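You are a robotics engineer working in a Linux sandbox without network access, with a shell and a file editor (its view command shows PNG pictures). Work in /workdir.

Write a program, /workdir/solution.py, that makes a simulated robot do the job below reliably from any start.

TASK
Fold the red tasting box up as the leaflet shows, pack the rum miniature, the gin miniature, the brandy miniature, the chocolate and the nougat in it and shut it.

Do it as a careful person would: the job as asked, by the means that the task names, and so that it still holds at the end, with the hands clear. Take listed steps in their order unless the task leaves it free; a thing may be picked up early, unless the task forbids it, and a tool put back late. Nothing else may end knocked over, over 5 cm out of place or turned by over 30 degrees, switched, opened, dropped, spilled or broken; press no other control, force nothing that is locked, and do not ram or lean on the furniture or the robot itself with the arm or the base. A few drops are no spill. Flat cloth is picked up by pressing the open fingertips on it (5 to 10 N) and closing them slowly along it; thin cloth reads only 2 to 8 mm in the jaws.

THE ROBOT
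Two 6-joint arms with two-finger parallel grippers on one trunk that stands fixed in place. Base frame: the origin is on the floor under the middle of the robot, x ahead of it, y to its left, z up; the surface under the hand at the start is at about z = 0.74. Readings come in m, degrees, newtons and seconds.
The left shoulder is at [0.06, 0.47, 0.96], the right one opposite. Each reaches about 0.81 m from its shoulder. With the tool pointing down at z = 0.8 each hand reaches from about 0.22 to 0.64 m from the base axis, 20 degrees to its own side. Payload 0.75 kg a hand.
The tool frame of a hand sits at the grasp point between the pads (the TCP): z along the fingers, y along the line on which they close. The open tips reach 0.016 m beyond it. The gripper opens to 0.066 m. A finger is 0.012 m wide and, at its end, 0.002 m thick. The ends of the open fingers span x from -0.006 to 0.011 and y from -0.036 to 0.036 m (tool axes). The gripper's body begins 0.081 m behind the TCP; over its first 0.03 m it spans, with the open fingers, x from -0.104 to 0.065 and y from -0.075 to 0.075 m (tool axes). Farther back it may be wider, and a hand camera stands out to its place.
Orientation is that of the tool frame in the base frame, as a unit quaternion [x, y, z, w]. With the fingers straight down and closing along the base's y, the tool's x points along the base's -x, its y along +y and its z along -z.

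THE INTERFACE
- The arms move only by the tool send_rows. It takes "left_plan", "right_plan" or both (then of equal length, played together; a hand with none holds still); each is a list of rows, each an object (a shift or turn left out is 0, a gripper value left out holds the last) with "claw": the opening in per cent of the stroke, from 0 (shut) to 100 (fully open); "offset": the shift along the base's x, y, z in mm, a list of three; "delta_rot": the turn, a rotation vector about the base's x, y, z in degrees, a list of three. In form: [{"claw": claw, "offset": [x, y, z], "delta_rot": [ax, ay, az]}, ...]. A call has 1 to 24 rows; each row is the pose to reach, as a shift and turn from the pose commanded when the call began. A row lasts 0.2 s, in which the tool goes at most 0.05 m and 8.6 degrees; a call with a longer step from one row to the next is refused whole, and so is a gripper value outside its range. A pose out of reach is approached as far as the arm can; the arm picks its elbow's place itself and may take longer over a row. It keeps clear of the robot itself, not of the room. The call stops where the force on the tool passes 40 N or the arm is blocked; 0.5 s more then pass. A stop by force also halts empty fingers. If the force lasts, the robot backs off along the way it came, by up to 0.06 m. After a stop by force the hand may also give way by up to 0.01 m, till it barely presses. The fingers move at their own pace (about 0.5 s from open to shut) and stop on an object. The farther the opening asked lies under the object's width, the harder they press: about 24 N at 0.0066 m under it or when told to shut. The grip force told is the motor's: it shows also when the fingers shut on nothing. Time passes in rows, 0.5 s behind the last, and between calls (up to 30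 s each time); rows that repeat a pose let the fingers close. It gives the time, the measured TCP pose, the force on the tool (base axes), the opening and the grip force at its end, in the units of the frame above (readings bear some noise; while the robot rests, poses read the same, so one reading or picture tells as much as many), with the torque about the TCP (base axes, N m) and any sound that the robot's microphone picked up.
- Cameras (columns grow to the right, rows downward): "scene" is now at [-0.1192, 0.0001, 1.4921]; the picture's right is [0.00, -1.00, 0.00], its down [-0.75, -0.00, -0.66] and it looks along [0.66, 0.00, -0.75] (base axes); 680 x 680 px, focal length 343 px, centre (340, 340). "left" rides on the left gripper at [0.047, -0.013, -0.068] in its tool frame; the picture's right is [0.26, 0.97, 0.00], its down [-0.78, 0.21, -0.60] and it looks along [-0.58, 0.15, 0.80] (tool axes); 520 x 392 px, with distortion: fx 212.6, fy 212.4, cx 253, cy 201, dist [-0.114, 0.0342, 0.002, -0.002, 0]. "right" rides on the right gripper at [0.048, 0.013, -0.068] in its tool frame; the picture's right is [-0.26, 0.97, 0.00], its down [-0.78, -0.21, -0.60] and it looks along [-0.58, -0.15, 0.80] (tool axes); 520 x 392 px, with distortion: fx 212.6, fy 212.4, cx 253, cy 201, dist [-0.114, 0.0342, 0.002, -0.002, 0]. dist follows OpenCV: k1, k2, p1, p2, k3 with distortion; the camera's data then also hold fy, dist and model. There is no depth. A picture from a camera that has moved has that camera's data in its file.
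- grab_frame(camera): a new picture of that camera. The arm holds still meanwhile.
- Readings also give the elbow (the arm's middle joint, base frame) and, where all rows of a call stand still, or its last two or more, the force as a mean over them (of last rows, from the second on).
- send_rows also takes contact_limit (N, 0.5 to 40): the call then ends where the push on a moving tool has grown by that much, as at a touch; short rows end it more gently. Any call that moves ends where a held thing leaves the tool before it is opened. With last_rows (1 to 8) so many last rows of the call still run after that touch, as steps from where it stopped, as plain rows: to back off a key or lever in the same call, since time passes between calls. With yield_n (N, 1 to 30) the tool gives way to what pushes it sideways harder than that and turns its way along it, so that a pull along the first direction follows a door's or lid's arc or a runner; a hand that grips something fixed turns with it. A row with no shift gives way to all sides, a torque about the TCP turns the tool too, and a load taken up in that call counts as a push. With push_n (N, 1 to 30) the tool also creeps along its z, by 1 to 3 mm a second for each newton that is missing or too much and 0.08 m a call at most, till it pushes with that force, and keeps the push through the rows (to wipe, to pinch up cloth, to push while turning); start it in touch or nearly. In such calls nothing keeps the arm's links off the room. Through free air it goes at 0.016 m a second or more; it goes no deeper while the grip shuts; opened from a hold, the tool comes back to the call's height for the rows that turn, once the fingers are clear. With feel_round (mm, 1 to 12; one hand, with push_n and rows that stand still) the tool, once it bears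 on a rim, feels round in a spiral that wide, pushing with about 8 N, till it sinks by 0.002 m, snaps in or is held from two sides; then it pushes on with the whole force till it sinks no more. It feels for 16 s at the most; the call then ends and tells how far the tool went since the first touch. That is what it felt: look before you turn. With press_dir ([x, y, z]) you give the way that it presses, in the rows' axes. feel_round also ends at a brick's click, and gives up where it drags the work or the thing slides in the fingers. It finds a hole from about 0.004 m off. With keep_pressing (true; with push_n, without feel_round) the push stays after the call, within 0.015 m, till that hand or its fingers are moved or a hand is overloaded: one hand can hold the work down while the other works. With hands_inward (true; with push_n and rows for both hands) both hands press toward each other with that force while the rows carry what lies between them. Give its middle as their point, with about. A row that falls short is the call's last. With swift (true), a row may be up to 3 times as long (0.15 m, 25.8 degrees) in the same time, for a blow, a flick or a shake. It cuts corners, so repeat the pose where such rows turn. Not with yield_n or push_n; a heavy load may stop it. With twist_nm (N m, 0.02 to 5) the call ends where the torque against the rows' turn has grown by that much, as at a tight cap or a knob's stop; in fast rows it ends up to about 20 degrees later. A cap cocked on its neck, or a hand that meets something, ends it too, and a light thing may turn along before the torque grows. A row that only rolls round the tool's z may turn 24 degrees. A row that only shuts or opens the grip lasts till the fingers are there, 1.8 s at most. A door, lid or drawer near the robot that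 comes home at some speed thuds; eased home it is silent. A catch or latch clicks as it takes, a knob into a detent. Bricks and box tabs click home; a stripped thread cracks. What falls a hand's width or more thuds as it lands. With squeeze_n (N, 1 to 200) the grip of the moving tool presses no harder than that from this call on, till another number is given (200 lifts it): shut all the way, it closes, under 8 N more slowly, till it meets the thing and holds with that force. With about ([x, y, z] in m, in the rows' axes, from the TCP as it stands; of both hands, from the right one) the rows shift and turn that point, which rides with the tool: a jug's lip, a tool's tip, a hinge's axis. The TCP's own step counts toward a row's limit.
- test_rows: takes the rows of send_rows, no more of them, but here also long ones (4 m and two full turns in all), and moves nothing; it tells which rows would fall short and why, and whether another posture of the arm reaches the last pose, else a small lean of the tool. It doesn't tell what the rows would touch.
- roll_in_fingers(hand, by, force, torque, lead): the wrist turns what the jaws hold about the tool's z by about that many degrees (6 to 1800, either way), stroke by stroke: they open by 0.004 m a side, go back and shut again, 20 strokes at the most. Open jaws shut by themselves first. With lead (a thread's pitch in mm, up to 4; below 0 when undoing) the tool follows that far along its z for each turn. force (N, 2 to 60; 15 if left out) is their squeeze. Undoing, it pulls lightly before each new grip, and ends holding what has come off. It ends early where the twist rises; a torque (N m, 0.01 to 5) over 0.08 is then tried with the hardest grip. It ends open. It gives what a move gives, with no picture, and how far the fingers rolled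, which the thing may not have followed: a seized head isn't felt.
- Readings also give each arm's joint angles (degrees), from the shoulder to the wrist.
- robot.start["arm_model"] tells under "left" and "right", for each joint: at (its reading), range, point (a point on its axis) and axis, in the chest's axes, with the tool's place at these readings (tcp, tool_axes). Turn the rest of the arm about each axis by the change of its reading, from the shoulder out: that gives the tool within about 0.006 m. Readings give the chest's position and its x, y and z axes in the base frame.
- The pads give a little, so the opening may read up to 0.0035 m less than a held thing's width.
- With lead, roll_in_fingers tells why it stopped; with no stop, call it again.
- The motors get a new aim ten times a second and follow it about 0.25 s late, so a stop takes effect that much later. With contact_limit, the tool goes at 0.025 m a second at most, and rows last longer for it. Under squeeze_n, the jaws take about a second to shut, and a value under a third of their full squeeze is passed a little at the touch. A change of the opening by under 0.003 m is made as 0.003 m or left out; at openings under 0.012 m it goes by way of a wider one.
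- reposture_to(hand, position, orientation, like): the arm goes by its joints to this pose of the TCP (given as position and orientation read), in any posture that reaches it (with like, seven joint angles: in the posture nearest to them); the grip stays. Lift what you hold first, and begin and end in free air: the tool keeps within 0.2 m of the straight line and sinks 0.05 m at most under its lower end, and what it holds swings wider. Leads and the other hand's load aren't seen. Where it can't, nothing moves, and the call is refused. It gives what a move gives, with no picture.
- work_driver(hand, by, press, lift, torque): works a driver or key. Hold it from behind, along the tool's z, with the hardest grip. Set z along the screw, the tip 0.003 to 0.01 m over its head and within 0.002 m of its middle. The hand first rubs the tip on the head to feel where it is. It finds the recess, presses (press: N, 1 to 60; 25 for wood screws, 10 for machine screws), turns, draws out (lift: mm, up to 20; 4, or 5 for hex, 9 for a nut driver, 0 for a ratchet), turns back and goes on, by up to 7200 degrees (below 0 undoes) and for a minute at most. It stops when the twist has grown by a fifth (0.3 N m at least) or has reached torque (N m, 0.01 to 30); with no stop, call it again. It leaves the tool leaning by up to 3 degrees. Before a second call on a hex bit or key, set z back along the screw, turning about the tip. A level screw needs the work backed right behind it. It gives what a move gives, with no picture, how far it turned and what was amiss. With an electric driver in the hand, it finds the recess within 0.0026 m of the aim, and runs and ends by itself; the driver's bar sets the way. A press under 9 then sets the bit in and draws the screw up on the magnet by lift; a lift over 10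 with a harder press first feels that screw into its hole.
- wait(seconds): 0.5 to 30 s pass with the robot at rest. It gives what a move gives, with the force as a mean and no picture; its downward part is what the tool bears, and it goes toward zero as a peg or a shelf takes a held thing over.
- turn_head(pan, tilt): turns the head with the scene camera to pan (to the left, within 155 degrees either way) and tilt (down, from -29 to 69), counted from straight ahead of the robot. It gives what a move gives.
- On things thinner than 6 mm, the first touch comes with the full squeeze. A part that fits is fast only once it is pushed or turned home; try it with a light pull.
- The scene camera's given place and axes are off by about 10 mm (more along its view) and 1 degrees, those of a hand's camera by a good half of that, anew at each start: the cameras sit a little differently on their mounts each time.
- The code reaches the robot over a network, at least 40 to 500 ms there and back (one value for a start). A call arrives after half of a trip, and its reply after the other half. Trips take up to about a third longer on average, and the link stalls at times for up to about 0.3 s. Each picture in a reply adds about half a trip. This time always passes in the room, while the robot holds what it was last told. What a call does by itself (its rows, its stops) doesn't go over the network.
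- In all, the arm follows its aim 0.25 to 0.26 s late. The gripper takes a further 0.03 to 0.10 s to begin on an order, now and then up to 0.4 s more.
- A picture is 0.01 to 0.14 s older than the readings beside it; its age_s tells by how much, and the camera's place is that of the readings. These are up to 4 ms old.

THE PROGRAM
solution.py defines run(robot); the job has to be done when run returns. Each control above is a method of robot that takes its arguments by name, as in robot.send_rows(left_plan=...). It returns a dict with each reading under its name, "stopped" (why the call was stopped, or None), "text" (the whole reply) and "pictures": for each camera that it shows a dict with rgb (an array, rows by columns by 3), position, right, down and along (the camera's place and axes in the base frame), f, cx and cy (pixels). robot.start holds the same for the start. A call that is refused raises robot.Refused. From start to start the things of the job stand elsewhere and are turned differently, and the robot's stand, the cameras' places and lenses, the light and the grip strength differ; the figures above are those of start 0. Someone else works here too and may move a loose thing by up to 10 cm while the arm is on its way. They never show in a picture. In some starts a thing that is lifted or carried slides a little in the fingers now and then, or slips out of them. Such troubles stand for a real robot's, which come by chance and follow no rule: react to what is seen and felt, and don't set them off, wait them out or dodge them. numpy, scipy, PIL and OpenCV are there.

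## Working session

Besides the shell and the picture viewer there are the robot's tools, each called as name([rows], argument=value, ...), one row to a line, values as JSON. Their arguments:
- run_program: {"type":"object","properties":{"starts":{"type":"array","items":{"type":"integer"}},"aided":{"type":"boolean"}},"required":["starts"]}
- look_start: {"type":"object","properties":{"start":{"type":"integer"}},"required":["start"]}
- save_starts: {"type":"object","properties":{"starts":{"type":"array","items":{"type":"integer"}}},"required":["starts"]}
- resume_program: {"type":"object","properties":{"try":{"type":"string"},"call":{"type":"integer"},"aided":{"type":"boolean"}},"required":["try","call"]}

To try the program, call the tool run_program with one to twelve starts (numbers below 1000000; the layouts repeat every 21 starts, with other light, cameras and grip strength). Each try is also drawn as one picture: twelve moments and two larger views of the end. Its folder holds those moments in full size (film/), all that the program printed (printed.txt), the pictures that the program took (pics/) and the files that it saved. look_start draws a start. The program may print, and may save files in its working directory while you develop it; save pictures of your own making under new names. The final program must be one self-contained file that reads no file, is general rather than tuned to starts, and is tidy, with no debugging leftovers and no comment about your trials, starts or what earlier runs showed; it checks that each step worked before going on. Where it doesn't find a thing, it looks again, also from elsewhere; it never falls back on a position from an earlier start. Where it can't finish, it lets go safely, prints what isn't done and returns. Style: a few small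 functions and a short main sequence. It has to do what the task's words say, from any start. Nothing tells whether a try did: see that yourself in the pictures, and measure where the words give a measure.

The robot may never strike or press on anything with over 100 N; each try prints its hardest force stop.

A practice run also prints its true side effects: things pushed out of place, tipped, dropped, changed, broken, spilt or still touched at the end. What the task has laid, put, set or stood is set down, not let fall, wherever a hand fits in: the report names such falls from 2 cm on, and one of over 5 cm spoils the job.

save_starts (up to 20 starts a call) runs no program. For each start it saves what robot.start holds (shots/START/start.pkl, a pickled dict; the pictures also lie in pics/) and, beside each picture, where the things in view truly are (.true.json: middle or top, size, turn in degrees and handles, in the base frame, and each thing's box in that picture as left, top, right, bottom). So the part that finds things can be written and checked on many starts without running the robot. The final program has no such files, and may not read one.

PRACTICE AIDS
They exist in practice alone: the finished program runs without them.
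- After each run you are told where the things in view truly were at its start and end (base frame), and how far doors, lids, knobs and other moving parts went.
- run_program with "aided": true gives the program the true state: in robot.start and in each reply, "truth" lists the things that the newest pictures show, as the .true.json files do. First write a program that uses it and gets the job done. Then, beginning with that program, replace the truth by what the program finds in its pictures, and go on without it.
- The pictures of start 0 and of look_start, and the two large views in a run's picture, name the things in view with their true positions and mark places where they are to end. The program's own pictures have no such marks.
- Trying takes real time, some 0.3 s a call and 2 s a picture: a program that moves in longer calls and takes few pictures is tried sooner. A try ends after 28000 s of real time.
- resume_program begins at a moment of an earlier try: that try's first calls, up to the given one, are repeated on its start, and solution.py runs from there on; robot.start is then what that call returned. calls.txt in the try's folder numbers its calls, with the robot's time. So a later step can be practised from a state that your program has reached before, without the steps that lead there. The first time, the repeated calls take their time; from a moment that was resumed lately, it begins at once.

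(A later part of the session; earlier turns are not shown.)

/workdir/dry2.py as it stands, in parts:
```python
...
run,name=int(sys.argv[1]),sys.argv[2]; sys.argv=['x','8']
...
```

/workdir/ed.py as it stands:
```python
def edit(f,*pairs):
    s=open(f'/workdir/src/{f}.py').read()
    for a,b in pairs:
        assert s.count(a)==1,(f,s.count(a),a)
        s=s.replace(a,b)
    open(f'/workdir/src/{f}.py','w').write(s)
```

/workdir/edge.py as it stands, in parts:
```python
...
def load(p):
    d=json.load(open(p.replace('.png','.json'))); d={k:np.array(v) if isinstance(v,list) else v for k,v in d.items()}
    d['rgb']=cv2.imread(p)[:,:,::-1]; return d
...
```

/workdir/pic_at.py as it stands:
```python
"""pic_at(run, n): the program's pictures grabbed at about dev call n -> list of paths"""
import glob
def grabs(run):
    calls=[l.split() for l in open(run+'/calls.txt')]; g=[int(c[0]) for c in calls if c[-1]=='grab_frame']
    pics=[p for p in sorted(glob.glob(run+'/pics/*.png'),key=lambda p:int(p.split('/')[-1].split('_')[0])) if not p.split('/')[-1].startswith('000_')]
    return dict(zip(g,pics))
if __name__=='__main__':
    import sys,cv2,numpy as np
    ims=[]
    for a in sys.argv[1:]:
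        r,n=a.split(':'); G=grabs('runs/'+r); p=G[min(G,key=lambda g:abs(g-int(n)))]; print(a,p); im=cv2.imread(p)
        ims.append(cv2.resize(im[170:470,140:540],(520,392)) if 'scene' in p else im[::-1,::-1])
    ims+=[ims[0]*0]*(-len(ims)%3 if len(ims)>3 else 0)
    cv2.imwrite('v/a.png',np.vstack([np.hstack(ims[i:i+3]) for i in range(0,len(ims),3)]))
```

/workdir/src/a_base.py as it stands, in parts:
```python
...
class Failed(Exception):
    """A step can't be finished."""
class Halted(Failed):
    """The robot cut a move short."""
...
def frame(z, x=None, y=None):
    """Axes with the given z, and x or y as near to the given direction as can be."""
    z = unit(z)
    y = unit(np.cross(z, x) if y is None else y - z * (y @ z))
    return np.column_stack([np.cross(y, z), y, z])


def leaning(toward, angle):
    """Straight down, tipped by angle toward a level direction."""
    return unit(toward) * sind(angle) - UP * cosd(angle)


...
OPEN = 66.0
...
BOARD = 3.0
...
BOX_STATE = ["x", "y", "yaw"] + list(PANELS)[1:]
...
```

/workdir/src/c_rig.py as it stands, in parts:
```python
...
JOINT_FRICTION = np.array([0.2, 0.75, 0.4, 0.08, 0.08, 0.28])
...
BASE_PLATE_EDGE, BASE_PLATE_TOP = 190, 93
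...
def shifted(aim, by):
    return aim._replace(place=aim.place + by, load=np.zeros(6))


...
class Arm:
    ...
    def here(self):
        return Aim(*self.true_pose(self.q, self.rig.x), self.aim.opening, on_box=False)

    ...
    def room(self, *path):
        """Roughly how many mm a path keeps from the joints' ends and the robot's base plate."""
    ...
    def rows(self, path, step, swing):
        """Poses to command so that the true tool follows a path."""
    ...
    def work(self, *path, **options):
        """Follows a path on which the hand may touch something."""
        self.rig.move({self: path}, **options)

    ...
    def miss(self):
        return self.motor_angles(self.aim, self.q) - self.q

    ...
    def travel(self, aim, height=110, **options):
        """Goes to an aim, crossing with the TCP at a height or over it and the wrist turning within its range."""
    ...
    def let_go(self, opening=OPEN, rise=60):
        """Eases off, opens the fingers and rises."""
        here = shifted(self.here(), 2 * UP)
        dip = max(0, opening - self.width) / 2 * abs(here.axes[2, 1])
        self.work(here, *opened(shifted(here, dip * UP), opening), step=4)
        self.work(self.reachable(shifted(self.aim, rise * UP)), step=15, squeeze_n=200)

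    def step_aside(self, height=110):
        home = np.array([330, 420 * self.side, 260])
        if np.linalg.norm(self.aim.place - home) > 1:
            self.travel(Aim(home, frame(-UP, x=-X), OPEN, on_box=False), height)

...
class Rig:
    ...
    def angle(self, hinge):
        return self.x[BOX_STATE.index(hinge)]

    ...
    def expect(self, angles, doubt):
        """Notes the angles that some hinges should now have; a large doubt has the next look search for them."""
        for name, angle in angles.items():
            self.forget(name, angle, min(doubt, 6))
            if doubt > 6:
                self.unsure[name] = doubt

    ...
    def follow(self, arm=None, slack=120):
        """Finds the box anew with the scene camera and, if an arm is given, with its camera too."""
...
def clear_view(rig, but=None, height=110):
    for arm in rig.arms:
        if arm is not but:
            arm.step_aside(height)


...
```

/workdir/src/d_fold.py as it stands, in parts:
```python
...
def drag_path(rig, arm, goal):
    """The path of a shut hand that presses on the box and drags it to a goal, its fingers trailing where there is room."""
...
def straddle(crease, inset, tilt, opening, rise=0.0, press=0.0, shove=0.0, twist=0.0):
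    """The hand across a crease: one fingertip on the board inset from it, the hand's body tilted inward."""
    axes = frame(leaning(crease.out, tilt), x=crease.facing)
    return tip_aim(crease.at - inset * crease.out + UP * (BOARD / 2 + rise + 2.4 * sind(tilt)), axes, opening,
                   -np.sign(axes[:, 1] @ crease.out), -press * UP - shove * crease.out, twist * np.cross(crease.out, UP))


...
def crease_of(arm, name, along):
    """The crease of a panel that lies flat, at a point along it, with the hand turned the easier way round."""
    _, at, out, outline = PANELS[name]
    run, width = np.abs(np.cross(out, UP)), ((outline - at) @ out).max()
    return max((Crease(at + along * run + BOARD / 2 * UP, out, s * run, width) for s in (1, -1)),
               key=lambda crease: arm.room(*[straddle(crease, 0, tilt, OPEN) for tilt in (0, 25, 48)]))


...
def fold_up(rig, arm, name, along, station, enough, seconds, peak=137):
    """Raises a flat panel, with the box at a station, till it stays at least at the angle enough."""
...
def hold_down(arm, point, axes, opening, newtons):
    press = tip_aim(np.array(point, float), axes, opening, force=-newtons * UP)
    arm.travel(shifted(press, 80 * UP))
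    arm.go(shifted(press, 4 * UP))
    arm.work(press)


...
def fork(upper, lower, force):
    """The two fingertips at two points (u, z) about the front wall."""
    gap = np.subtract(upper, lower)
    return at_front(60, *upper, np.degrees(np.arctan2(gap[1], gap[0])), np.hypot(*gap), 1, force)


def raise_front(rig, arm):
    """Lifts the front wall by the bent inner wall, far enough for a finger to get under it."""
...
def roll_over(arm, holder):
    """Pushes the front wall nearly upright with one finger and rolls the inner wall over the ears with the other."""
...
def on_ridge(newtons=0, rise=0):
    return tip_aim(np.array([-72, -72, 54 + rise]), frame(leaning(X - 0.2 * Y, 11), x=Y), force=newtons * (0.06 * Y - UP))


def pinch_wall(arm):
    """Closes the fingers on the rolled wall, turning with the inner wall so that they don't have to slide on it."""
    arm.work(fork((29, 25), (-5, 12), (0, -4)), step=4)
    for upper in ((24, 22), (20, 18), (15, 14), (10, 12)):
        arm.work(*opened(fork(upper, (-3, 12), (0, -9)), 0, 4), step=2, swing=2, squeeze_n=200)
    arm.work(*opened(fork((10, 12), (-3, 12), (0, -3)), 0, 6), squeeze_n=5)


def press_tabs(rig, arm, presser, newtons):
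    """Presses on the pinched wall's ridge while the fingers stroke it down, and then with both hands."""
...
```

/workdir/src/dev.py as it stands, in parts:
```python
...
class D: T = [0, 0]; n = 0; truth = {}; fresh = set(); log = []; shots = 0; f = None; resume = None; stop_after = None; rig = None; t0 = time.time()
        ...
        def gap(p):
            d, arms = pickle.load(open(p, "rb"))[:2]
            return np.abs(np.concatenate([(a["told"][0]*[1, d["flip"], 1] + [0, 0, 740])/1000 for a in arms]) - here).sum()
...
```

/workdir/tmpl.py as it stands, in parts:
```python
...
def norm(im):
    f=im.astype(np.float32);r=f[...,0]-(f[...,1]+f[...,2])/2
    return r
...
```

View /workdir/v/a.png

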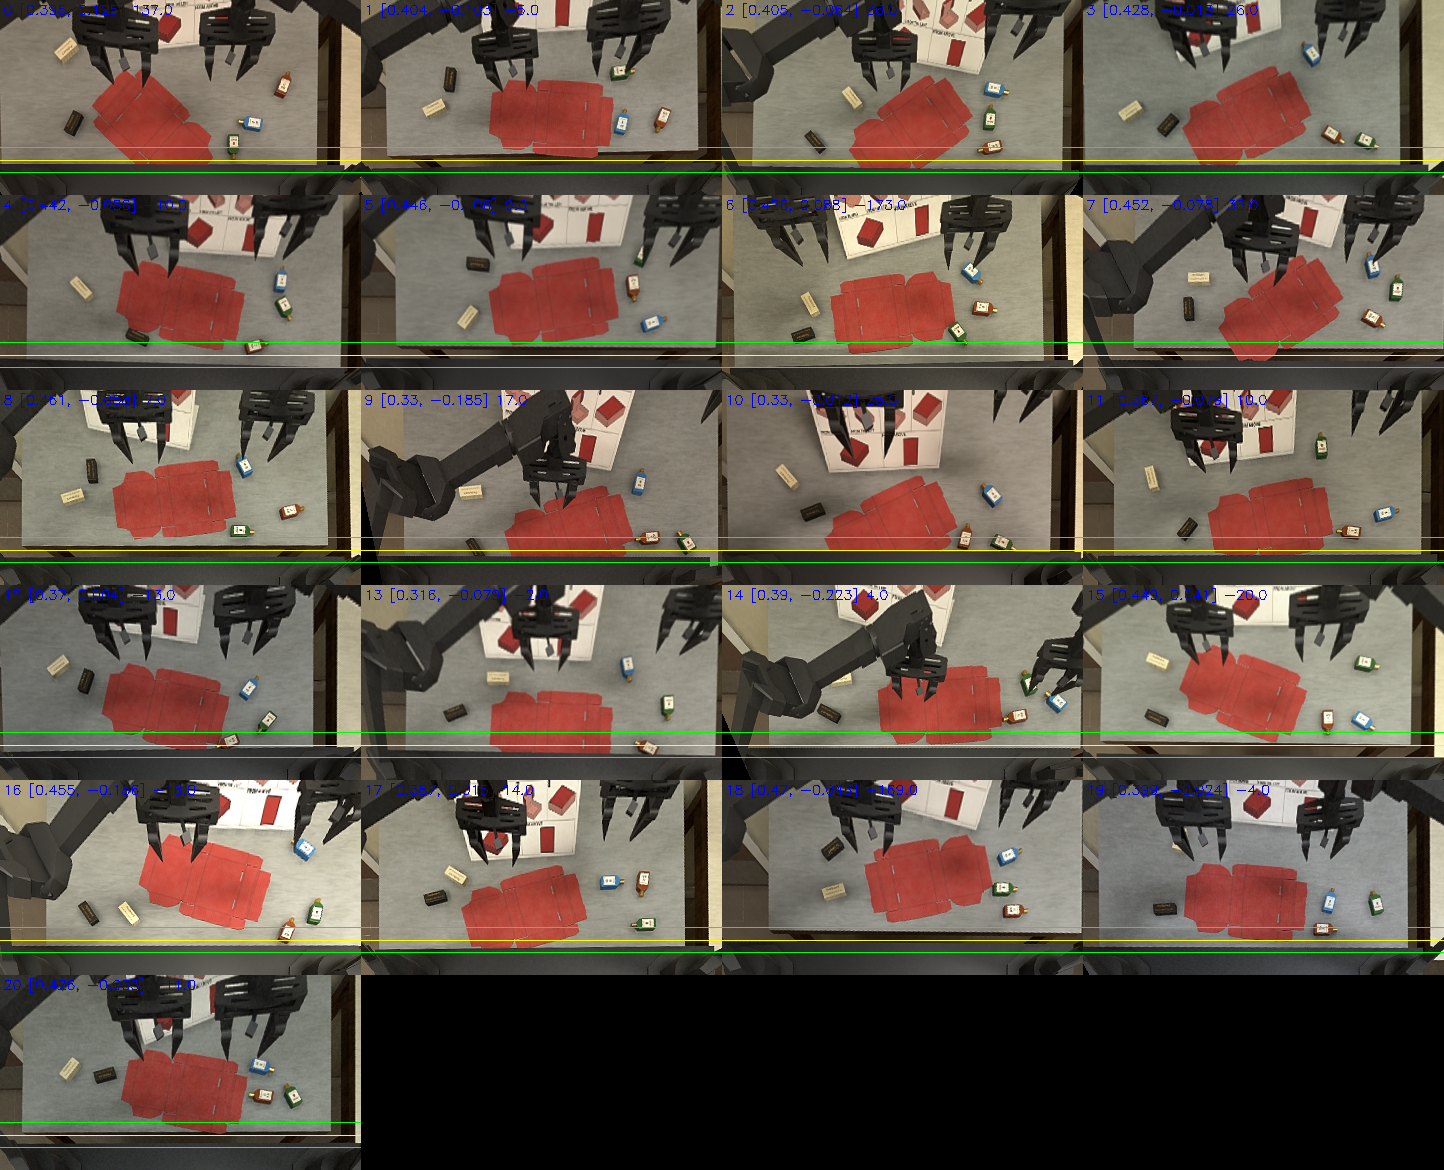

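View /workdir/v/b.png

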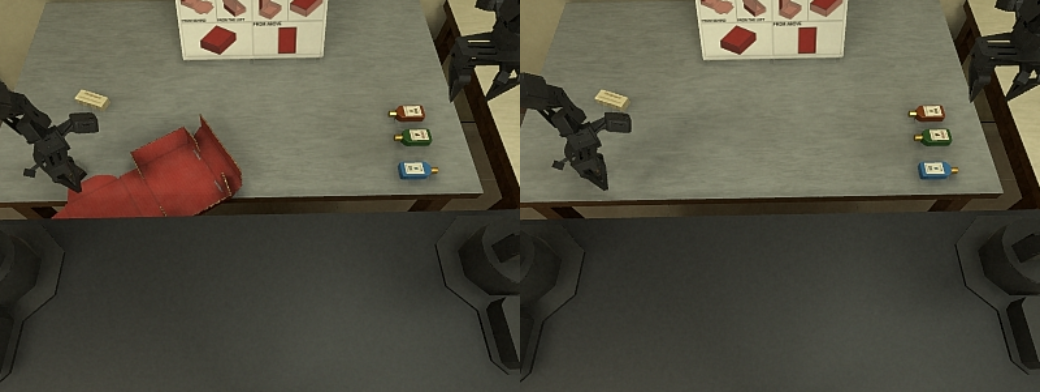

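```bash
cd /workdir && FIT=1 ./tr 084_start30 1071 1112 | cut -c1-250 | sed 's/ nbe[0-9/]*//; s/ fbe[0-9/]*//'; python3 - <<'EOF'
import pickle
for n,c,rep,*_ in pickle.load(open('/workdir/runs/084_start30/log.pkl','rb')):
    if n in(1096,1097): print([l for l in rep['text'].split('\n') if 'reach' in l], rep['left_joint angles'], rep['left_position'], rep['right_position'])
EOF
```

```text
1071 FIT s 421/477 box [408.4 -0.9 7.9] err [5.4 5.1 0.9] fr88/89 ri94/92 in91/88 ba40/40 fl81/80 ns89 nfe89 nw81/80 fs89 ffe88 fw83/83
1072 travel<hold_down R[0 -26 101] e[0 -1 -2] F[-4 -3 1] w0.0 g26 | fr89 ri92 in88 ba40 ns90 fs89 | 403 -6 7 
1073 hold_down<swing_lid_over R[2 -23 36] e[2 2 9] F[-3 -2 9] w0.0 g26 | fr89 ri92 in88 ba40 ns90 fs89 | 403 -6 7 
1074 hold_down<swing_lid_over R[4 -18 35] e[3 7 11] F[-3 -1 24] w0.0 g26 | fr90 ri92 in88 ba40 ns90 fs90 | 403 -6 7 
1075 travel<swing_lid_over L[-84 288 190] e[1 1 27] F[0 0 2] w66.0 g0 | fr90 ri93 in88 ba40 fl80 ns90 fs90 | 403 -6 7 
1076 travel<swing_lid_over L[-84 287 162] e[1 0 -2] F[1 1 2] w66.0 g0 | fr90 ri93 in88 ba40 fl80 ns90 fs90 | 403 -6 7 
1077 swing_lid_over L[-86 259 93] e[-1 2 -1] F[-2 0 3] w66.0 g0 | fr90 ri93 in88 ba40 fl80 ns90 nw80 fs90 | 403 -6 7 
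1078 settle<swing_lid_over L[-86 192 80] e[-1 1 -2] F[-2 3 3] w66.0 g0 | fr90 ri93 in88 fl80 ns90 nw80 fs90 | 403 -6 7 
1079 swing_lid_over L[-81 18 149] e[0 3 1] F[-2 8 0] w66.0 g0 | fr90 ri93 in88 ba90 li25 fl80 ns90 nw80 fs90 | 403 -6 7 
1080 swing_lid_over L[-80 15 148] e[0 -1 0] F[-1 7 0] w66.0 g0 | fr90 ri93 in88 ba90 li26 fl80 ns90 nw80 fs90 | 403 -6 7 
1081 swing_lid_over R[-12 -136 89] e[0 0 -5] F[5 3 -3] w0.0 g26 | fr89 ri92 in88 ba90 li26 fl80 ns90 nw80 | 403 -6 7 
1082 tuck_wings L[-81 3 136] e[0 -1 0] F[-1 7 0] w66.0 g0 | fr89 ri91 in88 ba90 li34 fl80 ns90 nw80 | 403 -6 7 
1083 FIT s 233/250 box [408.4 -1.5 7.7] err [5.4 4.5 0.7] fr88/89 ri94/91 in91/88 ba90/90 li34/34 fl81/80 ns89/90 nfe89 nw88/80 fs89 ffe88 fw83
1084 travel<tuck_wings R[121 -66 170] e[-1 -3 -5] F[-8 -4 0] w0.0 g26 | ri91 in88 ba90 li34 fl80 ns90 nw80 fw83 | 403 -6 7 
1085 settle<tuck_wings R[122 -4 123] e[0 -2 -1] F[-9 -6 1] w0.0 g26 | ri91 li34 fl80 ns90 nw80 fs90 fw83 | 403 -6 7 
1086 tuck_wings<attempt L[-76 5 139] e[-4 -3 1] F[0 -5 0] w47.8 g2 R[102 -4 122] e[3 -2 -2] F[12 4 -2] w0.0 g26 | ri91 li34 fl80 ns90 nw93 fs90 fw100 | 404 -7 7 
1087 tuck_wings<attempt L[-74 -6 129] e[-1 -2 1] F[-2 7 2] w47.8 g1 R[103 -15 110] e[4 -4 -2] F[10 2 -2] w0.0 g26 | ri91 in88 li42 fl80 ns90 nw99 fs90 fw98 | 403 -7 7 
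1088 tuck_wings<attempt L[-74 -16 116] e[-1 -2 0] F[-3 7 4] w47.8 g1 R[103 -25 97] e[4 -5 -2] F[2 -1 2] w0.0 g26 | fr89 ri91 in88 li49 fl79 ns90 nw99 fs90 fw96 | 403 -7 7 
1089 tuck_wings<attempt L[-73 -23 104] e[-1 -1 1] F[-3 7 4] w47.8 g2 R[104 -33 82] e[5 -7 -3] F[4 -1 0] w0.0 g25 | fr89 ri91 in88 li56 fl79 ns90 nw99 fs90 fw93 | 403 -7 8 
1090 tuck_wings<attempt L[-75 -25 100] e[6 0 0] F[1 3 2] w66.0 g0 R[123 -87 134] e[1 0 -3] F[8 4 -3] w0.0 g26 | fr89 ri91 in88 li56 fl79 ns90 nw87 fw87 | 403 -7 8 
1091 FIT s 161/194 box [408.8 -1.2 8.4] err [5.8 5.8 0.4] fr88/89 ri94/91 in91/88 ba91 li56/56 fl81/79 ns89/90 nfe89 nw90/87 fs89 ffe88 fw87/87
1092 travel<hand_lid_over R[30 -48 181] e[0 -2 0] F[-8 -7 -1] w41.6 g0 | fr89 ri91 in88 li57 fl79 ns90 nw87 fw87 | 403 -7 8 
1093 settle<hand_lid_over R[30 -41 121] e[0 1 -1] F[1 0 2] w41.6 g0 | fr89 ri91 in88 li57 fl79 ns90 nw87 fw87 | 403 -7 8 
1094 hand_lid_over<g R[29 -43 114] e[-1 1 0] F[6 6 1] w33.5 g0 | fr89 ri91 in88 li59 fl82 ns90 nw87 fs90 fw87 | 403 -7 8 
1095 hand_lid_over<g L[-76 1 139] e[1 -2 1] F[2 -7 -2] w65.8 g0 | fr89 ri91 in88 li59 fl82 ns90 nw87 fs90 fw87 | 403 -7 8 
1096 travel<hand_lid_over L[-70 10 137] e[-106 -114 24] F[1 -7 -2] w59.0 g0 | fr89 ri91 in88 li59 fl82 ns90 nw87 fs90 fw87 | 403 -7 8 !! left hand out of reach, approached as far as the arm can: row 4
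1097 travel<hand_lid_over L[-70 12 137] e[-105 -113 24] F[0 -4 0] w49.9 g0 | fr89 ri91 in88 li59 fl82 ns90 nw87 fs90 fw87 | 403 -7 8 !! left hand out of reach, approached as far as the arm can: row 1 
1098 hand_lid_over<g L[-70 12 137] e[-105 -103 104] F[0 -4 -1] w49.9 g0 | fr89 ri91 in88 li59 fl81 ns90 nw87 fs90 fw87 | 403 -7 8 !! left hand out of reach, approached as far as the arm can: row 1 (ro
1099 FIT s 167/216 box [409.6 -4.3 6.6] err [6.6 2.7 -1.4] fr88/89 ri94/91 in91/88 ba90 li56/59 fl81/81 ns89/90 nfe89 nw90/87 fs89/90 ffe88 fw87/87
1100 settle<hand_lid_over L[-70 13 137] e[-106 -86 104] F[2 -4 -2] w49.9 g0 | fr89 ri91 in88 li59 fl81 ns90 nw87 fs90 fw87 | 403 -7 8 !! left hand out of reach, approached as far as the arm can: row 1
1101 settle<hand_lid_over L[-70 13 138] e[-106 -86 104] F[0 -4 -2] w49.9 g0 | fr89 ri91 in88 li59 fl81 ns90 nw87 fs90 fw87 | 403 -7 8 !! left hand out of reach, approached as far as the arm can: row 1
1102 settle<hand_lid_over L[-70 13 138] e[-106 -86 105] F[1 -3 -1] w49.9 g0 | fr89 ri91 in88 li59 fl81 ns90 nw87 fs90 fw87 | 403 -7 8 !! left hand out of reach, approached as far as the arm can: row 1
1103 settle<hand_lid_over L[-71 13 138] e[-106 -86 105] F[2 -4 -2] w49.9 g0 | fr89 ri91 in88 li59 fl81 ns90 nw87 fs90 fw87 | 403 -7 8 !! left hand out of reach, approached as far as the arm can: row 1
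1104 settle<hand_lid_over L[-71 13 138] e[-106 -86 105] F[1 -2 0] w49.9 g0 | fr89 ri91 in88 li59 fl81 ns90 nw87 fs90 fw87 | 403 -7 8 !! left hand out of reach, approached as far as the arm can: row 1 
1104 FAILED settle<hand_lid_over<g the left hand doesn't get to its place
1105 let_go R[30 -39 114] e[0 0 -2] F[4 6 0] w33.8 g1 | fr89 ri91 in88 li59 fl81 ns90 nw87 fs90 fw87 | 403 -7 8 !! right hand out of reach, approached as far as the arm can: row 1 (row 1: the arm woul
1106 let_go R[26 -43 193] e[2 2 17] F[1 1 -3] w44.7 g0 | ri91 in88 ba88 li49 fl81 ns90 nw86 fw86 | 403 -7 8 
1107 let_go L[-67 8 160] e[3 -5 18] F[0 -2 -2] w65.8 g0 | ri91 in88 ba87 li47 fl81 ns90 nw86 fw86 | 403 -7 8 
1108 let_go L[-67 7 200] e[4 -5 -2] F[-1 0 -2] w65.8 g0 | fr89 ri91 in88 li31 fl81 ns90 nw81 fs90 fw83 | 403 -7 8 !! left hand out of reach, approached as far as the arm can: row 4 (row 4: the arm wou
1109 travel<step_aside L[-30 428 272] e[3 -3 28] F[2 -2 0] w65.8 g0 | fr89 ri91 in88 li31 fl81 nw81 fs90 fw83 | 403 -7 8 
1110 travel<step_aside R[-124 -403 262] e[6 0 19] F[3 1 1] w65.5 g0 | fr89 ri91 in88 ba45 li31 fl81 nw81 fw83 | 403 -7 8 
1111 FIT s 449/474 box [408.5 -2. 8.3] err [5.5 5. 0.3] fr88/89 ri94/91 in91/88 ba45/45 li30/31 fl82/81 ns89 nfe89 nw81/81 fs89 ffe88 fw81/83
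1112 travel<hold_down R[0 -26 102] e[0 -1 -1] F[-4 -4 0] w0.0 g26 | fr89 ri91 in88 ba45 li31 ns90 fs90 | 403 -7 8 
ENDED the box is out of sight
['left hand out of reach, approached as far as the arm can: row 4 (row 4: the arm would meet the other arm; short by 0.004 m and 4.0 degrees)'] [69.6, 32.8, 0.0, 78.9, -28.9, 55.8, 27.4] [0.3241, -0.0105, 0.8928] [0.4482, -0.0454, 0.8592]
['left hand out of reach, approached as far as the arm can: row 1 (row 1: the arm would meet the other arm; short by 0.007 m and 8.0 degrees)'] [69.6, 32.8, 0.0, 78.9, -29.0, 56.0, 27.5] [0.3245, -0.0093, 0.8931] [0.4483, -0.0454, 0.8592]
```

```bash
cd /workdir && FIT=1 ./tr 084_start30 1183 1200 | cut -c1-230 | sed 's/ nbe[0-9/]*//; s/ fbe[0-9/]*//'; python3 pic_at.py 084_start30:1191 084_start30:1248 084_start30:1111
```

```text
1183 settle<hand_lid_over L[-72 18 137] e[-107 -80 104] F[1 -5 -1] w49.9 g0 | fr89 ri91 in88 li61 fl81 ns90 nw88 fs90 fw88 | 404 -9 11 !! left hand out of reach, approached as far as the arm can: row 
1184 settle<hand_lid_over L[-72 19 137] e[-107 -80 104] F[2 -5 -1] w49.9 g0 | fr89 ri91 in88 li61 fl81 ns90 nw88 fs90 fw88 | 404 -9 11 !! left hand out of reach, approached as far as the arm can: row 
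1184 FAILED settle<hand_lid_over<g the left hand doesn't get to its place
1185 let_go R[28 -39 113] e[0 0 -2] F[4 4 0] w34.6 g0 | fr89 ri91 in88 li61 fl81 ns90 nw88 fs90 fw88 | 404 -9 11 !! right hand out of reach, approached as far as the arm can: row 1 (row 1: the arm wou
1186 let_go R[25 -42 192] e[5 3 17] F[0 1 -2] w44.7 g0 | ri91 in88 ba86 li50 fl81 ns90 nw86 fw86 | 404 -9 11 
1187 let_go L[-69 13 161] e[3 -5 19] F[-1 0 -3] w66.0 g0 | ri91 in88 ba84 li48 fl81 ns90 nw85 fw84 | 404 -10 12 
1188 let_go L[-69 13 193] e[3 -5 -9] F[0 0 -4] w66.0 g0 | fr89 ri91 in88 li32 fl81 ns90 nw81 fw83 | 404 -10 12 !! left hand out of reach, approached as far as the arm can: row 3 (row 3: the arm 
1189 travel<step_aside L[-69 12 195] e[-69 -423 -49] F[0 0 -3] w66.0 g0 | fr89 ri91 in88 li32 fl81 ns90 nw81 fw83 | 404 -10 12 !! left hand out of reach, approached as far as the arm can: row 1 
1190 travel<step_aside R[-147 -392 267] e[8 -1 23] F[3 1 1] w66.0 g0 | fr89 ri91 in88 li32 fl81 ns90 nw81 fw83 | 404 -10 12 
1191 FAILED follow<attempt the box is out of sight
1192 let_go<set_down L[-13 373 262] e[63 361 64] F[-3 2 -2] w66.0 g0 | fr89 ri91 ba46 li32 fl81 nw81 fw83 | 404 -10 12 
1193 let_go<set_down L[-26 279 251] e[48 267 53] F[-1 3 -1] w66.0 g0 | ba46 li32 fl81 ns90 nw81 fs90 fw83 | 404 -10 12 
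1194 let_go<set_down L[-39 185 241] e[33 172 42] F[-1 5 -1] w66.0 g0 | ba46 li32 fl81 ns90 nw81 fs90 fw83 | 404 -10 12 
1195 let_go<set_down L[-52 90 232] e[18 78 33] F[0 2 -1] w66.0 g0 | ri91 ba46 li32 fl81 ns90 nw81 fw83 | 404 -10 12 
1196 let_go<set_down L[-64 6 224] e[4 -5 25] F[-1 7 -1] w66.0 g0 | fr89 ri91 in88 li32 fl81 ns90 nw81 fw83 | 404 -10 12 
1197 let_go<set_down L[-64 4 285] e[4 -6 26] F[1 1 -2] w66.0 g0 | fr89 ri91 in88 li32 fl81 ns90 nw81 fw83 | 404 -10 12 
1198 let_go<set_down R[-151 -392 268] e[-2 2 0] F[0 1 -3] w66.0 g0 | fr89 ri91 in88 li32 fl81 ns90 nw81 fw83 | 404 -10 12 
1199 let_go<set_down R[-152 -393 326] e[-3 0 -2] F[-3 0 -2] w66.0 g0 | fr89 ri91 in88 li32 fl81 ns90 nw81 fw83 | 404 -10 12 
1200 travel<step_aside L[-4 432 273] e[5 -3 29] F[2 -2 1] w66.0 g0 | ba46 li32 fl81 nw81 fw83 | 404 -10 12 
ENDED the box is out of sight
084_start30:1191 runs/084_start30/pics/1227_scene.png
084_start30:1248 runs/084_start30/pics/1284_scene.png
084_start30:1111 runs/084_start30/pics/1147_scene.png
```

View /workdir/v/a.png

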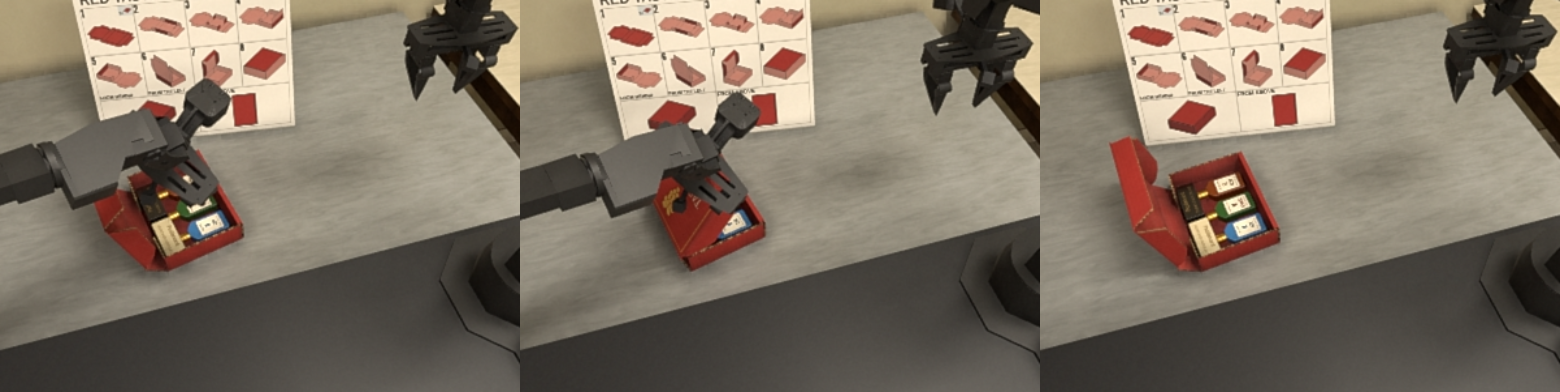

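```bash
cd /workdir
python3 - <<'EOF'
from ed import edit
edit('c_rig',
('''            gap = np.linalg.norm(self.here().place - self.aim.place)
            if gap < within_mm:
                return
            self.lead = np.clip(self.lead + 3 * self.miss(), -JOINT_FRICTION, JOINT_FRICTION)
        if gap > 8:
            self.aim = self.here()
            raise Halted(f"the {self.name} hand doesn't get to its place")
''','''            if self.gap() < within_mm:
                return
            self.lead = np.clip(self.lead + 3 * self.miss(), -JOINT_FRICTION, JOINT_FRICTION)
        self.check_arrival(8)
'''),
('''    def settle(self, aim, within_mm=1.5):
''','''    def gap(self):
        return np.linalg.norm(self.here().place - self.aim.place)

    def check_arrival(self, within_mm):
        if self.gap() > within_mm:
            self.aim = self.here()
            raise Halted(f"the {self.name} hand doesn't get to its place")

    def settle(self, aim, within_mm=1.5):
'''),
('''            plans = {arm: rows[24:] for arm, rows in plans.items()}
        return reached
''','''            plans = {arm: rows[24:] for arm, rows in plans.items()}
        for arm in () if reached else paths:
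            arm.check_arrival(25)
        return reached
'''),
('BASE_PLATE_EDGE, BASE_PLATE_TOP = 190, 93','BASE_PLATE_EDGE, BASE_PLATE_TOP, TABLE_EDGE = 190, 93, 295'))
edit('d_fold',
('''    """The path of a shut hand that presses on the box and drags it to a goal, its fingers trailing where there is room."""
''','''    """The room that a shut hand has to press on the box and drag it to a goal, and its path, with trailing fingers if it can."""
'''),
('''        return min(arm.room(*aims), 12) + 0.2 * lean - 0.01 * abs(across), aims
''','''        room = min(arm.room(*aims), points[0][0] - TABLE_EDGE)
        return min(room, 12) + 0.2 * lean - 0.01 * abs(across), room, aims
'''),
('''               key=lambda o: o[0])[1]


def bring''','''               key=lambda o: o[0])[1:]


def bring'''),
('''        paths = {arm: drag_path(rig, arm, before + (1.05 + 0.15 * tries) * ([x, y, 0] - before)) for arm in rig.arms}
        rooms = {arm: arm.room(*path) for arm, path in paths.items()}
        paths = {arm: path for arm, path in paths.items() if rooms[arm] >= min(0, max(rooms.values()))}
''','''        ways = {arm: drag_path(rig, arm, before + (1.05 + 0.15 * tries) * ([x, y, 0] - before)) for arm in rig.arms}
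        paths = {arm: path for arm, (room, path) in ways.items() if room >= min(0, max(way[0] for way in ways.values()))}
'''),
('''step=15)
            rig.follow()
    raise Failed("the box won't slide''','''step=15)
            rig.follow(slack=200)
    raise Failed("the box won't slide'''),
('''def latch(rig, arm, presser):
    """Presses ever harder till the tabs click; the first press may do no more than break the rim's crease in."""
    clicks = rig.clicks
    for newtons in (26, 29, 31):
        with suppress(Halted):
            pinch_wall(arm)
            press_tabs(rig, arm, presser, newtons)
        arm.let_go(OPEN, 20)
        presser.work(on_ridge(rise=10), shifted(on_ridge(rise=45), [-20, 190, 0]))
        if rig.clicks > clicks:
            return True
        arm.work(fork((45, 55), (-15, 50), (0, 0)), fork((38, 30), (-12, 20), (0, 0)), step=10)
    return False


def fold_front(rig):
    arm, holder, station = rig.right, rig.left, (368, 15)
    fold_up(rig, arm, "inner", 0, (360, 4, 18), 45, 8, 128)
    for _ in range(3):
        bring(rig, *station)
        try:
            hold_down(holder, (0, 15, BOARD), frame(leaning(-Y, 30), x=-Y), 40, 13)
            rig.follow(slack=40)
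            if rig.angle("front") < 28:
                raise_front(rig, arm)
            roll_over(arm, holder)
            rig.expect({name: 89 for name in BOX_STATE if name.endswith(("side", "ear"))}, 2)
            latched = latch(rig, arm, holder)
        except Failed:
            latched = False
            holder.let_go()
        arm.let_go()
        clear_view(rig, height=150)
        rig.expect({"inner": 92, "rim": 88, "front": 90} if latched else {"inner": 75, "rim": 20, "front": 45}, 2 if latched else 20)
        rig.follow()
        if latched:
            return
    raise Failed("the inner wall's tabs won't click into their slots")
''','''def latch(rig, arm, holder, newtons):
    """Raises the front wall, rolls the inner wall over and presses it home; true if its tabs clicked."""
    clicks = rig.clicks
    with suppress(Failed):
        hold_down(holder, (0, 15, BOARD), frame(leaning(-Y, 30), x=-Y), 40, 13)
        rig.follow(slack=40)
        if rig.angle("front") < 28:
            raise_front(rig, arm)
        roll_over(arm, holder)
        pinch_wall(arm)
        press_tabs(rig, arm, holder, newtons)
    arm.let_go(OPEN, 20)
    holder.let_go(0, 70)
    holder.work(shifted(holder.aim, 150 * Y))
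    arm.let_go()
    return rig.clicks > clicks


def fold_front(rig):
    arm, holder = rig.right, rig.left
    if rig.angle("front") < 10:
        fold_up(rig, arm, "inner", 0, (360, 4, 18), 45, 8, 128)
    above = straddle(crease_of(arm, "inner", 0), 0, 0, OPEN, 110)
    for newtons in (26, 29, 31, 31):
        bring(rig, 368, 15)
        arm.travel(above, 135)
        if latch(rig, arm, holder, newtons):
            clear_view(rig, height=150)
            rig.expect({"front": 90, "rim": 88, "inner": 92}, 2)
            return rig.follow()
        holder.step_aside(150)
        arm.travel(above, 135)
        rig.expect({"near side": 83, "far side": 83}, 5)
        rig.expect({"inner": 78, "rim": 30, "front": 50}, 25)
        rig.follow(arm)
    raise Failed("the inner wall's tabs won't click into their slots")
'''),
('''    rig.expect({"front": 90, "rim": 55, "inner": 122}, 2)
''','''    rig.expect({"front": 90, "rim": 55, "inner": 122, **{name: 89 for name in BOX_STATE if name.endswith(("side", "ear"))}}, 2)
'''))
edit('e_pack',
('''    left.work(shifted(left.here(), [0, 30, 40]))
''','''    left.work(shifted(left.here(), [0, 30, 40]), shifted(left.here(), [0, 130, 50]))
'''),
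('''    for arm in rig.arms:
        with suppress(Failed, rig.robot.Refused):
            arm.step_aside(230)
''','''    for arm in 2 * rig.arms:
        with suppress(Failed, rig.robot.Refused):
            arm.step_aside(230)
'''))
EOF
./mk; cat dry2.py | head -40; for r in runs/08[0234]_*; do awk '/===== 2/{f=1} f&&/ bring</&&/F\[/&&!/travel/{print; exit}' $r/trace.txt | sed -E "s/ e\[[^]]*\] F\[[^]]*\] w[0-9.]+ g[0-9]+//g; s/^/$(basename $r) /" | cut -c1-120; done
```

```text
"""kinematic dry run from a checkpoint: dry2.py RUN NAME"""
import sys,pickle,glob
run,name=int(sys.argv[1]),sys.argv[2]; sys.argv=['x','8']
src=open('dry.py').read()
d,_=pickle.load(open(glob.glob(f"/workdir/runs/{run:03d}_*/{name}.pkl")[0],"rb"))
exec(src.replace("m=Mock();","m=Mock();t=m.start['truth'];m.start=dict(d['last']);n={x['name'] for x in m.start['truth']};m.start['truth']=m.start['truth']+[x for x in t if x['name'] not in n and 'box' not in x['name']];m.r=dict(m.start);"))
080_start0 116 bring<fold_up<fold_sides  R[0 -33 3] L[1 215 5] |  | 395 -125 43 
080_start1 104 bring<fold_up<fold_sides  L[-1 215 4] R[1 -35 2] |  | 404 -103 -5 
080_start13 118 bring<fold_up<fold_sides  L[0 215 3] R[1 -33 4] |  | 316 -79 -2 
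080_start2 134 bring<fold_up<fold_sides  L[-31 215 5] R[-1 -37 4] |  | 405 -64 36 
080_start5 108 bring<fold_up<fold_sides  L[0 213 3] R[0 -35 4] |  | 446 -106 9 
080_start9 136 bring<fold_up<fold_sides  L[-30 215 4] R[7 -33 5] |  | 330 -185 17 
082_start12 109 bring<fold_up<fold_sides  L[0 213 3] R[-1 -36 4] |  | 370 4 -13 
082_start15 93 bring<fold_up<fold_sides  L[0 212 2] R[-1 -151 2] |  | 449 41 -20 
082_start21 123 bring<fold_up<fold_sides  R[3 -36 4] L[-30 215 4] |  | 395 -125 43 
082_start26 109 bring<fold_up<fold_sides  L[1 213 3] R[1 -35 4] |  | 446 -106 9 
082_start29 110 bring<fold_up<fold_sides  L[-2 214 4] R[1 -150 6] |  | 461 -58 7 
082_start31 116 bring<fold_up<fold_sides  L[62 215 4] R[1 -35 4] |  | 330 -12 25 
082_start32 102 bring<fold_up<fold_sides  L[1 214 3] R[0 -35 3] |  | 367 -79 10 
082_start7 106 bring<fold_up<fold_sides  L[-28 216 -1] R[-30 -35 5] |  | 452 -78 33 
083_start14 78 bring<fold_up<fold_sides  L[-65 216 1] R[0 -34 4] |  | 390 -223 4 
083_start16 127 bring<fold_up<fold_sides  L[-63 215 4] R[0 -33 4] |  | 455 -156 -16 
083_start17 108 bring<fold_up<fold_sides  L[-32 215 2] R[0 -149 4] |  | 387 15 14 
083_start18 91 bring<fold_up<fold_sides  R[0 -149 3] L[2 214 6] |  | 471 46 -12 
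083_start19 104 bring<fold_up<fold_sides  L[-31 215 4] R[1 -36 3] |  | 399 -24 -4 
083_start20 91 bring<fold_up<fold_sides  L[0 215 5] R[0 -33 4] |  | 426 -54 -11 
083_start24 103 bring<fold_up<fold_sides  L[-31 214 4] R[-61 -149 4] |  | 428 -13 26 
083_start25 90 bring<fold_up<fold_sides  L[-62 213 3] R[0 -36 5] |  | 442 -86 -10 
083_start32 105 bring<fold_up<fold_sides  L[0 214 3] R[2 -34 3] |  | 367 -79 10 
083_start7 105 bring<fold_up<fold_sides  L[-28 217 -1] R[-30 -151 6] |  | 452 -78 33 
084_start16 128 bring<fold_up<fold_sides  L[-62 215 4] R[1 -32 4] |  | 455 -156 -16 
084_start27 123 bring<fold_up<fold_sides  R[1 -34 3] L[-29 214 4] |  | 426 -89 -7 
084_start30 177 bring<fold_up<fold_sides  L[-31 215 4] R[2 -36 9] |  | 330 -185 17 
084_start34 108 bring<fold_up<fold_sides  L[-29 215 3] R[-1 -35 5] |  | 316 -79 -2 
084_start36 88 bring<fold_up<fold_sides  L[0 212 2] R[-1 -149 4] |  | 449 41 -20 
084_start39 103 bring<fold_up<fold_sides  R[-1 -150 4] L[3 214 4] |  | 470 46 -11 
084_start7 104 bring<fold_up<fold_sides  L[-32 215 4] R[-30 -152 6] |  | 452 -78 33 
```

```bash
cd /workdir && ls && wc -l src/*.py solution.py
```

```text
__pycache__
cal.pkl
crops.py
dev.py
dry.py
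dry2.py
ed.py
edge.py
err19.pkl
ffit.py
fold.py
items.py
j1.py
j2.py
j3.py
j4.py
joint.py
kin.py
lay.py
lg.py
lib.py
m1.py
mk
mounts.py
old
outl.py
ov.py
pic_at.py
pics
probe1.py
probe2.py
pv.pkl
pv.py
pv2.py
pv3.py
q.py
recal.py
resight.py
rig.py
runs
sheet.py
shots
slips.py
sm.py
solution.py
src
st.py
st2.py
start0
t1.py
t2.py
t3.py
t4
t5
tfit.py
tmpl.py
tr
v
vis.py
x1.py
x2.py
x3.py
x4.py
x5.py
x6.py
x7.py
x8.py
x9.py
   216 src/a_base.py
   282 src/b_see.py
   338 src/c_rig.py
   330 src/d_fold.py
   133 src/dev.py
   362 src/e_pack.py
  1661 solution.py
  3322 total
```

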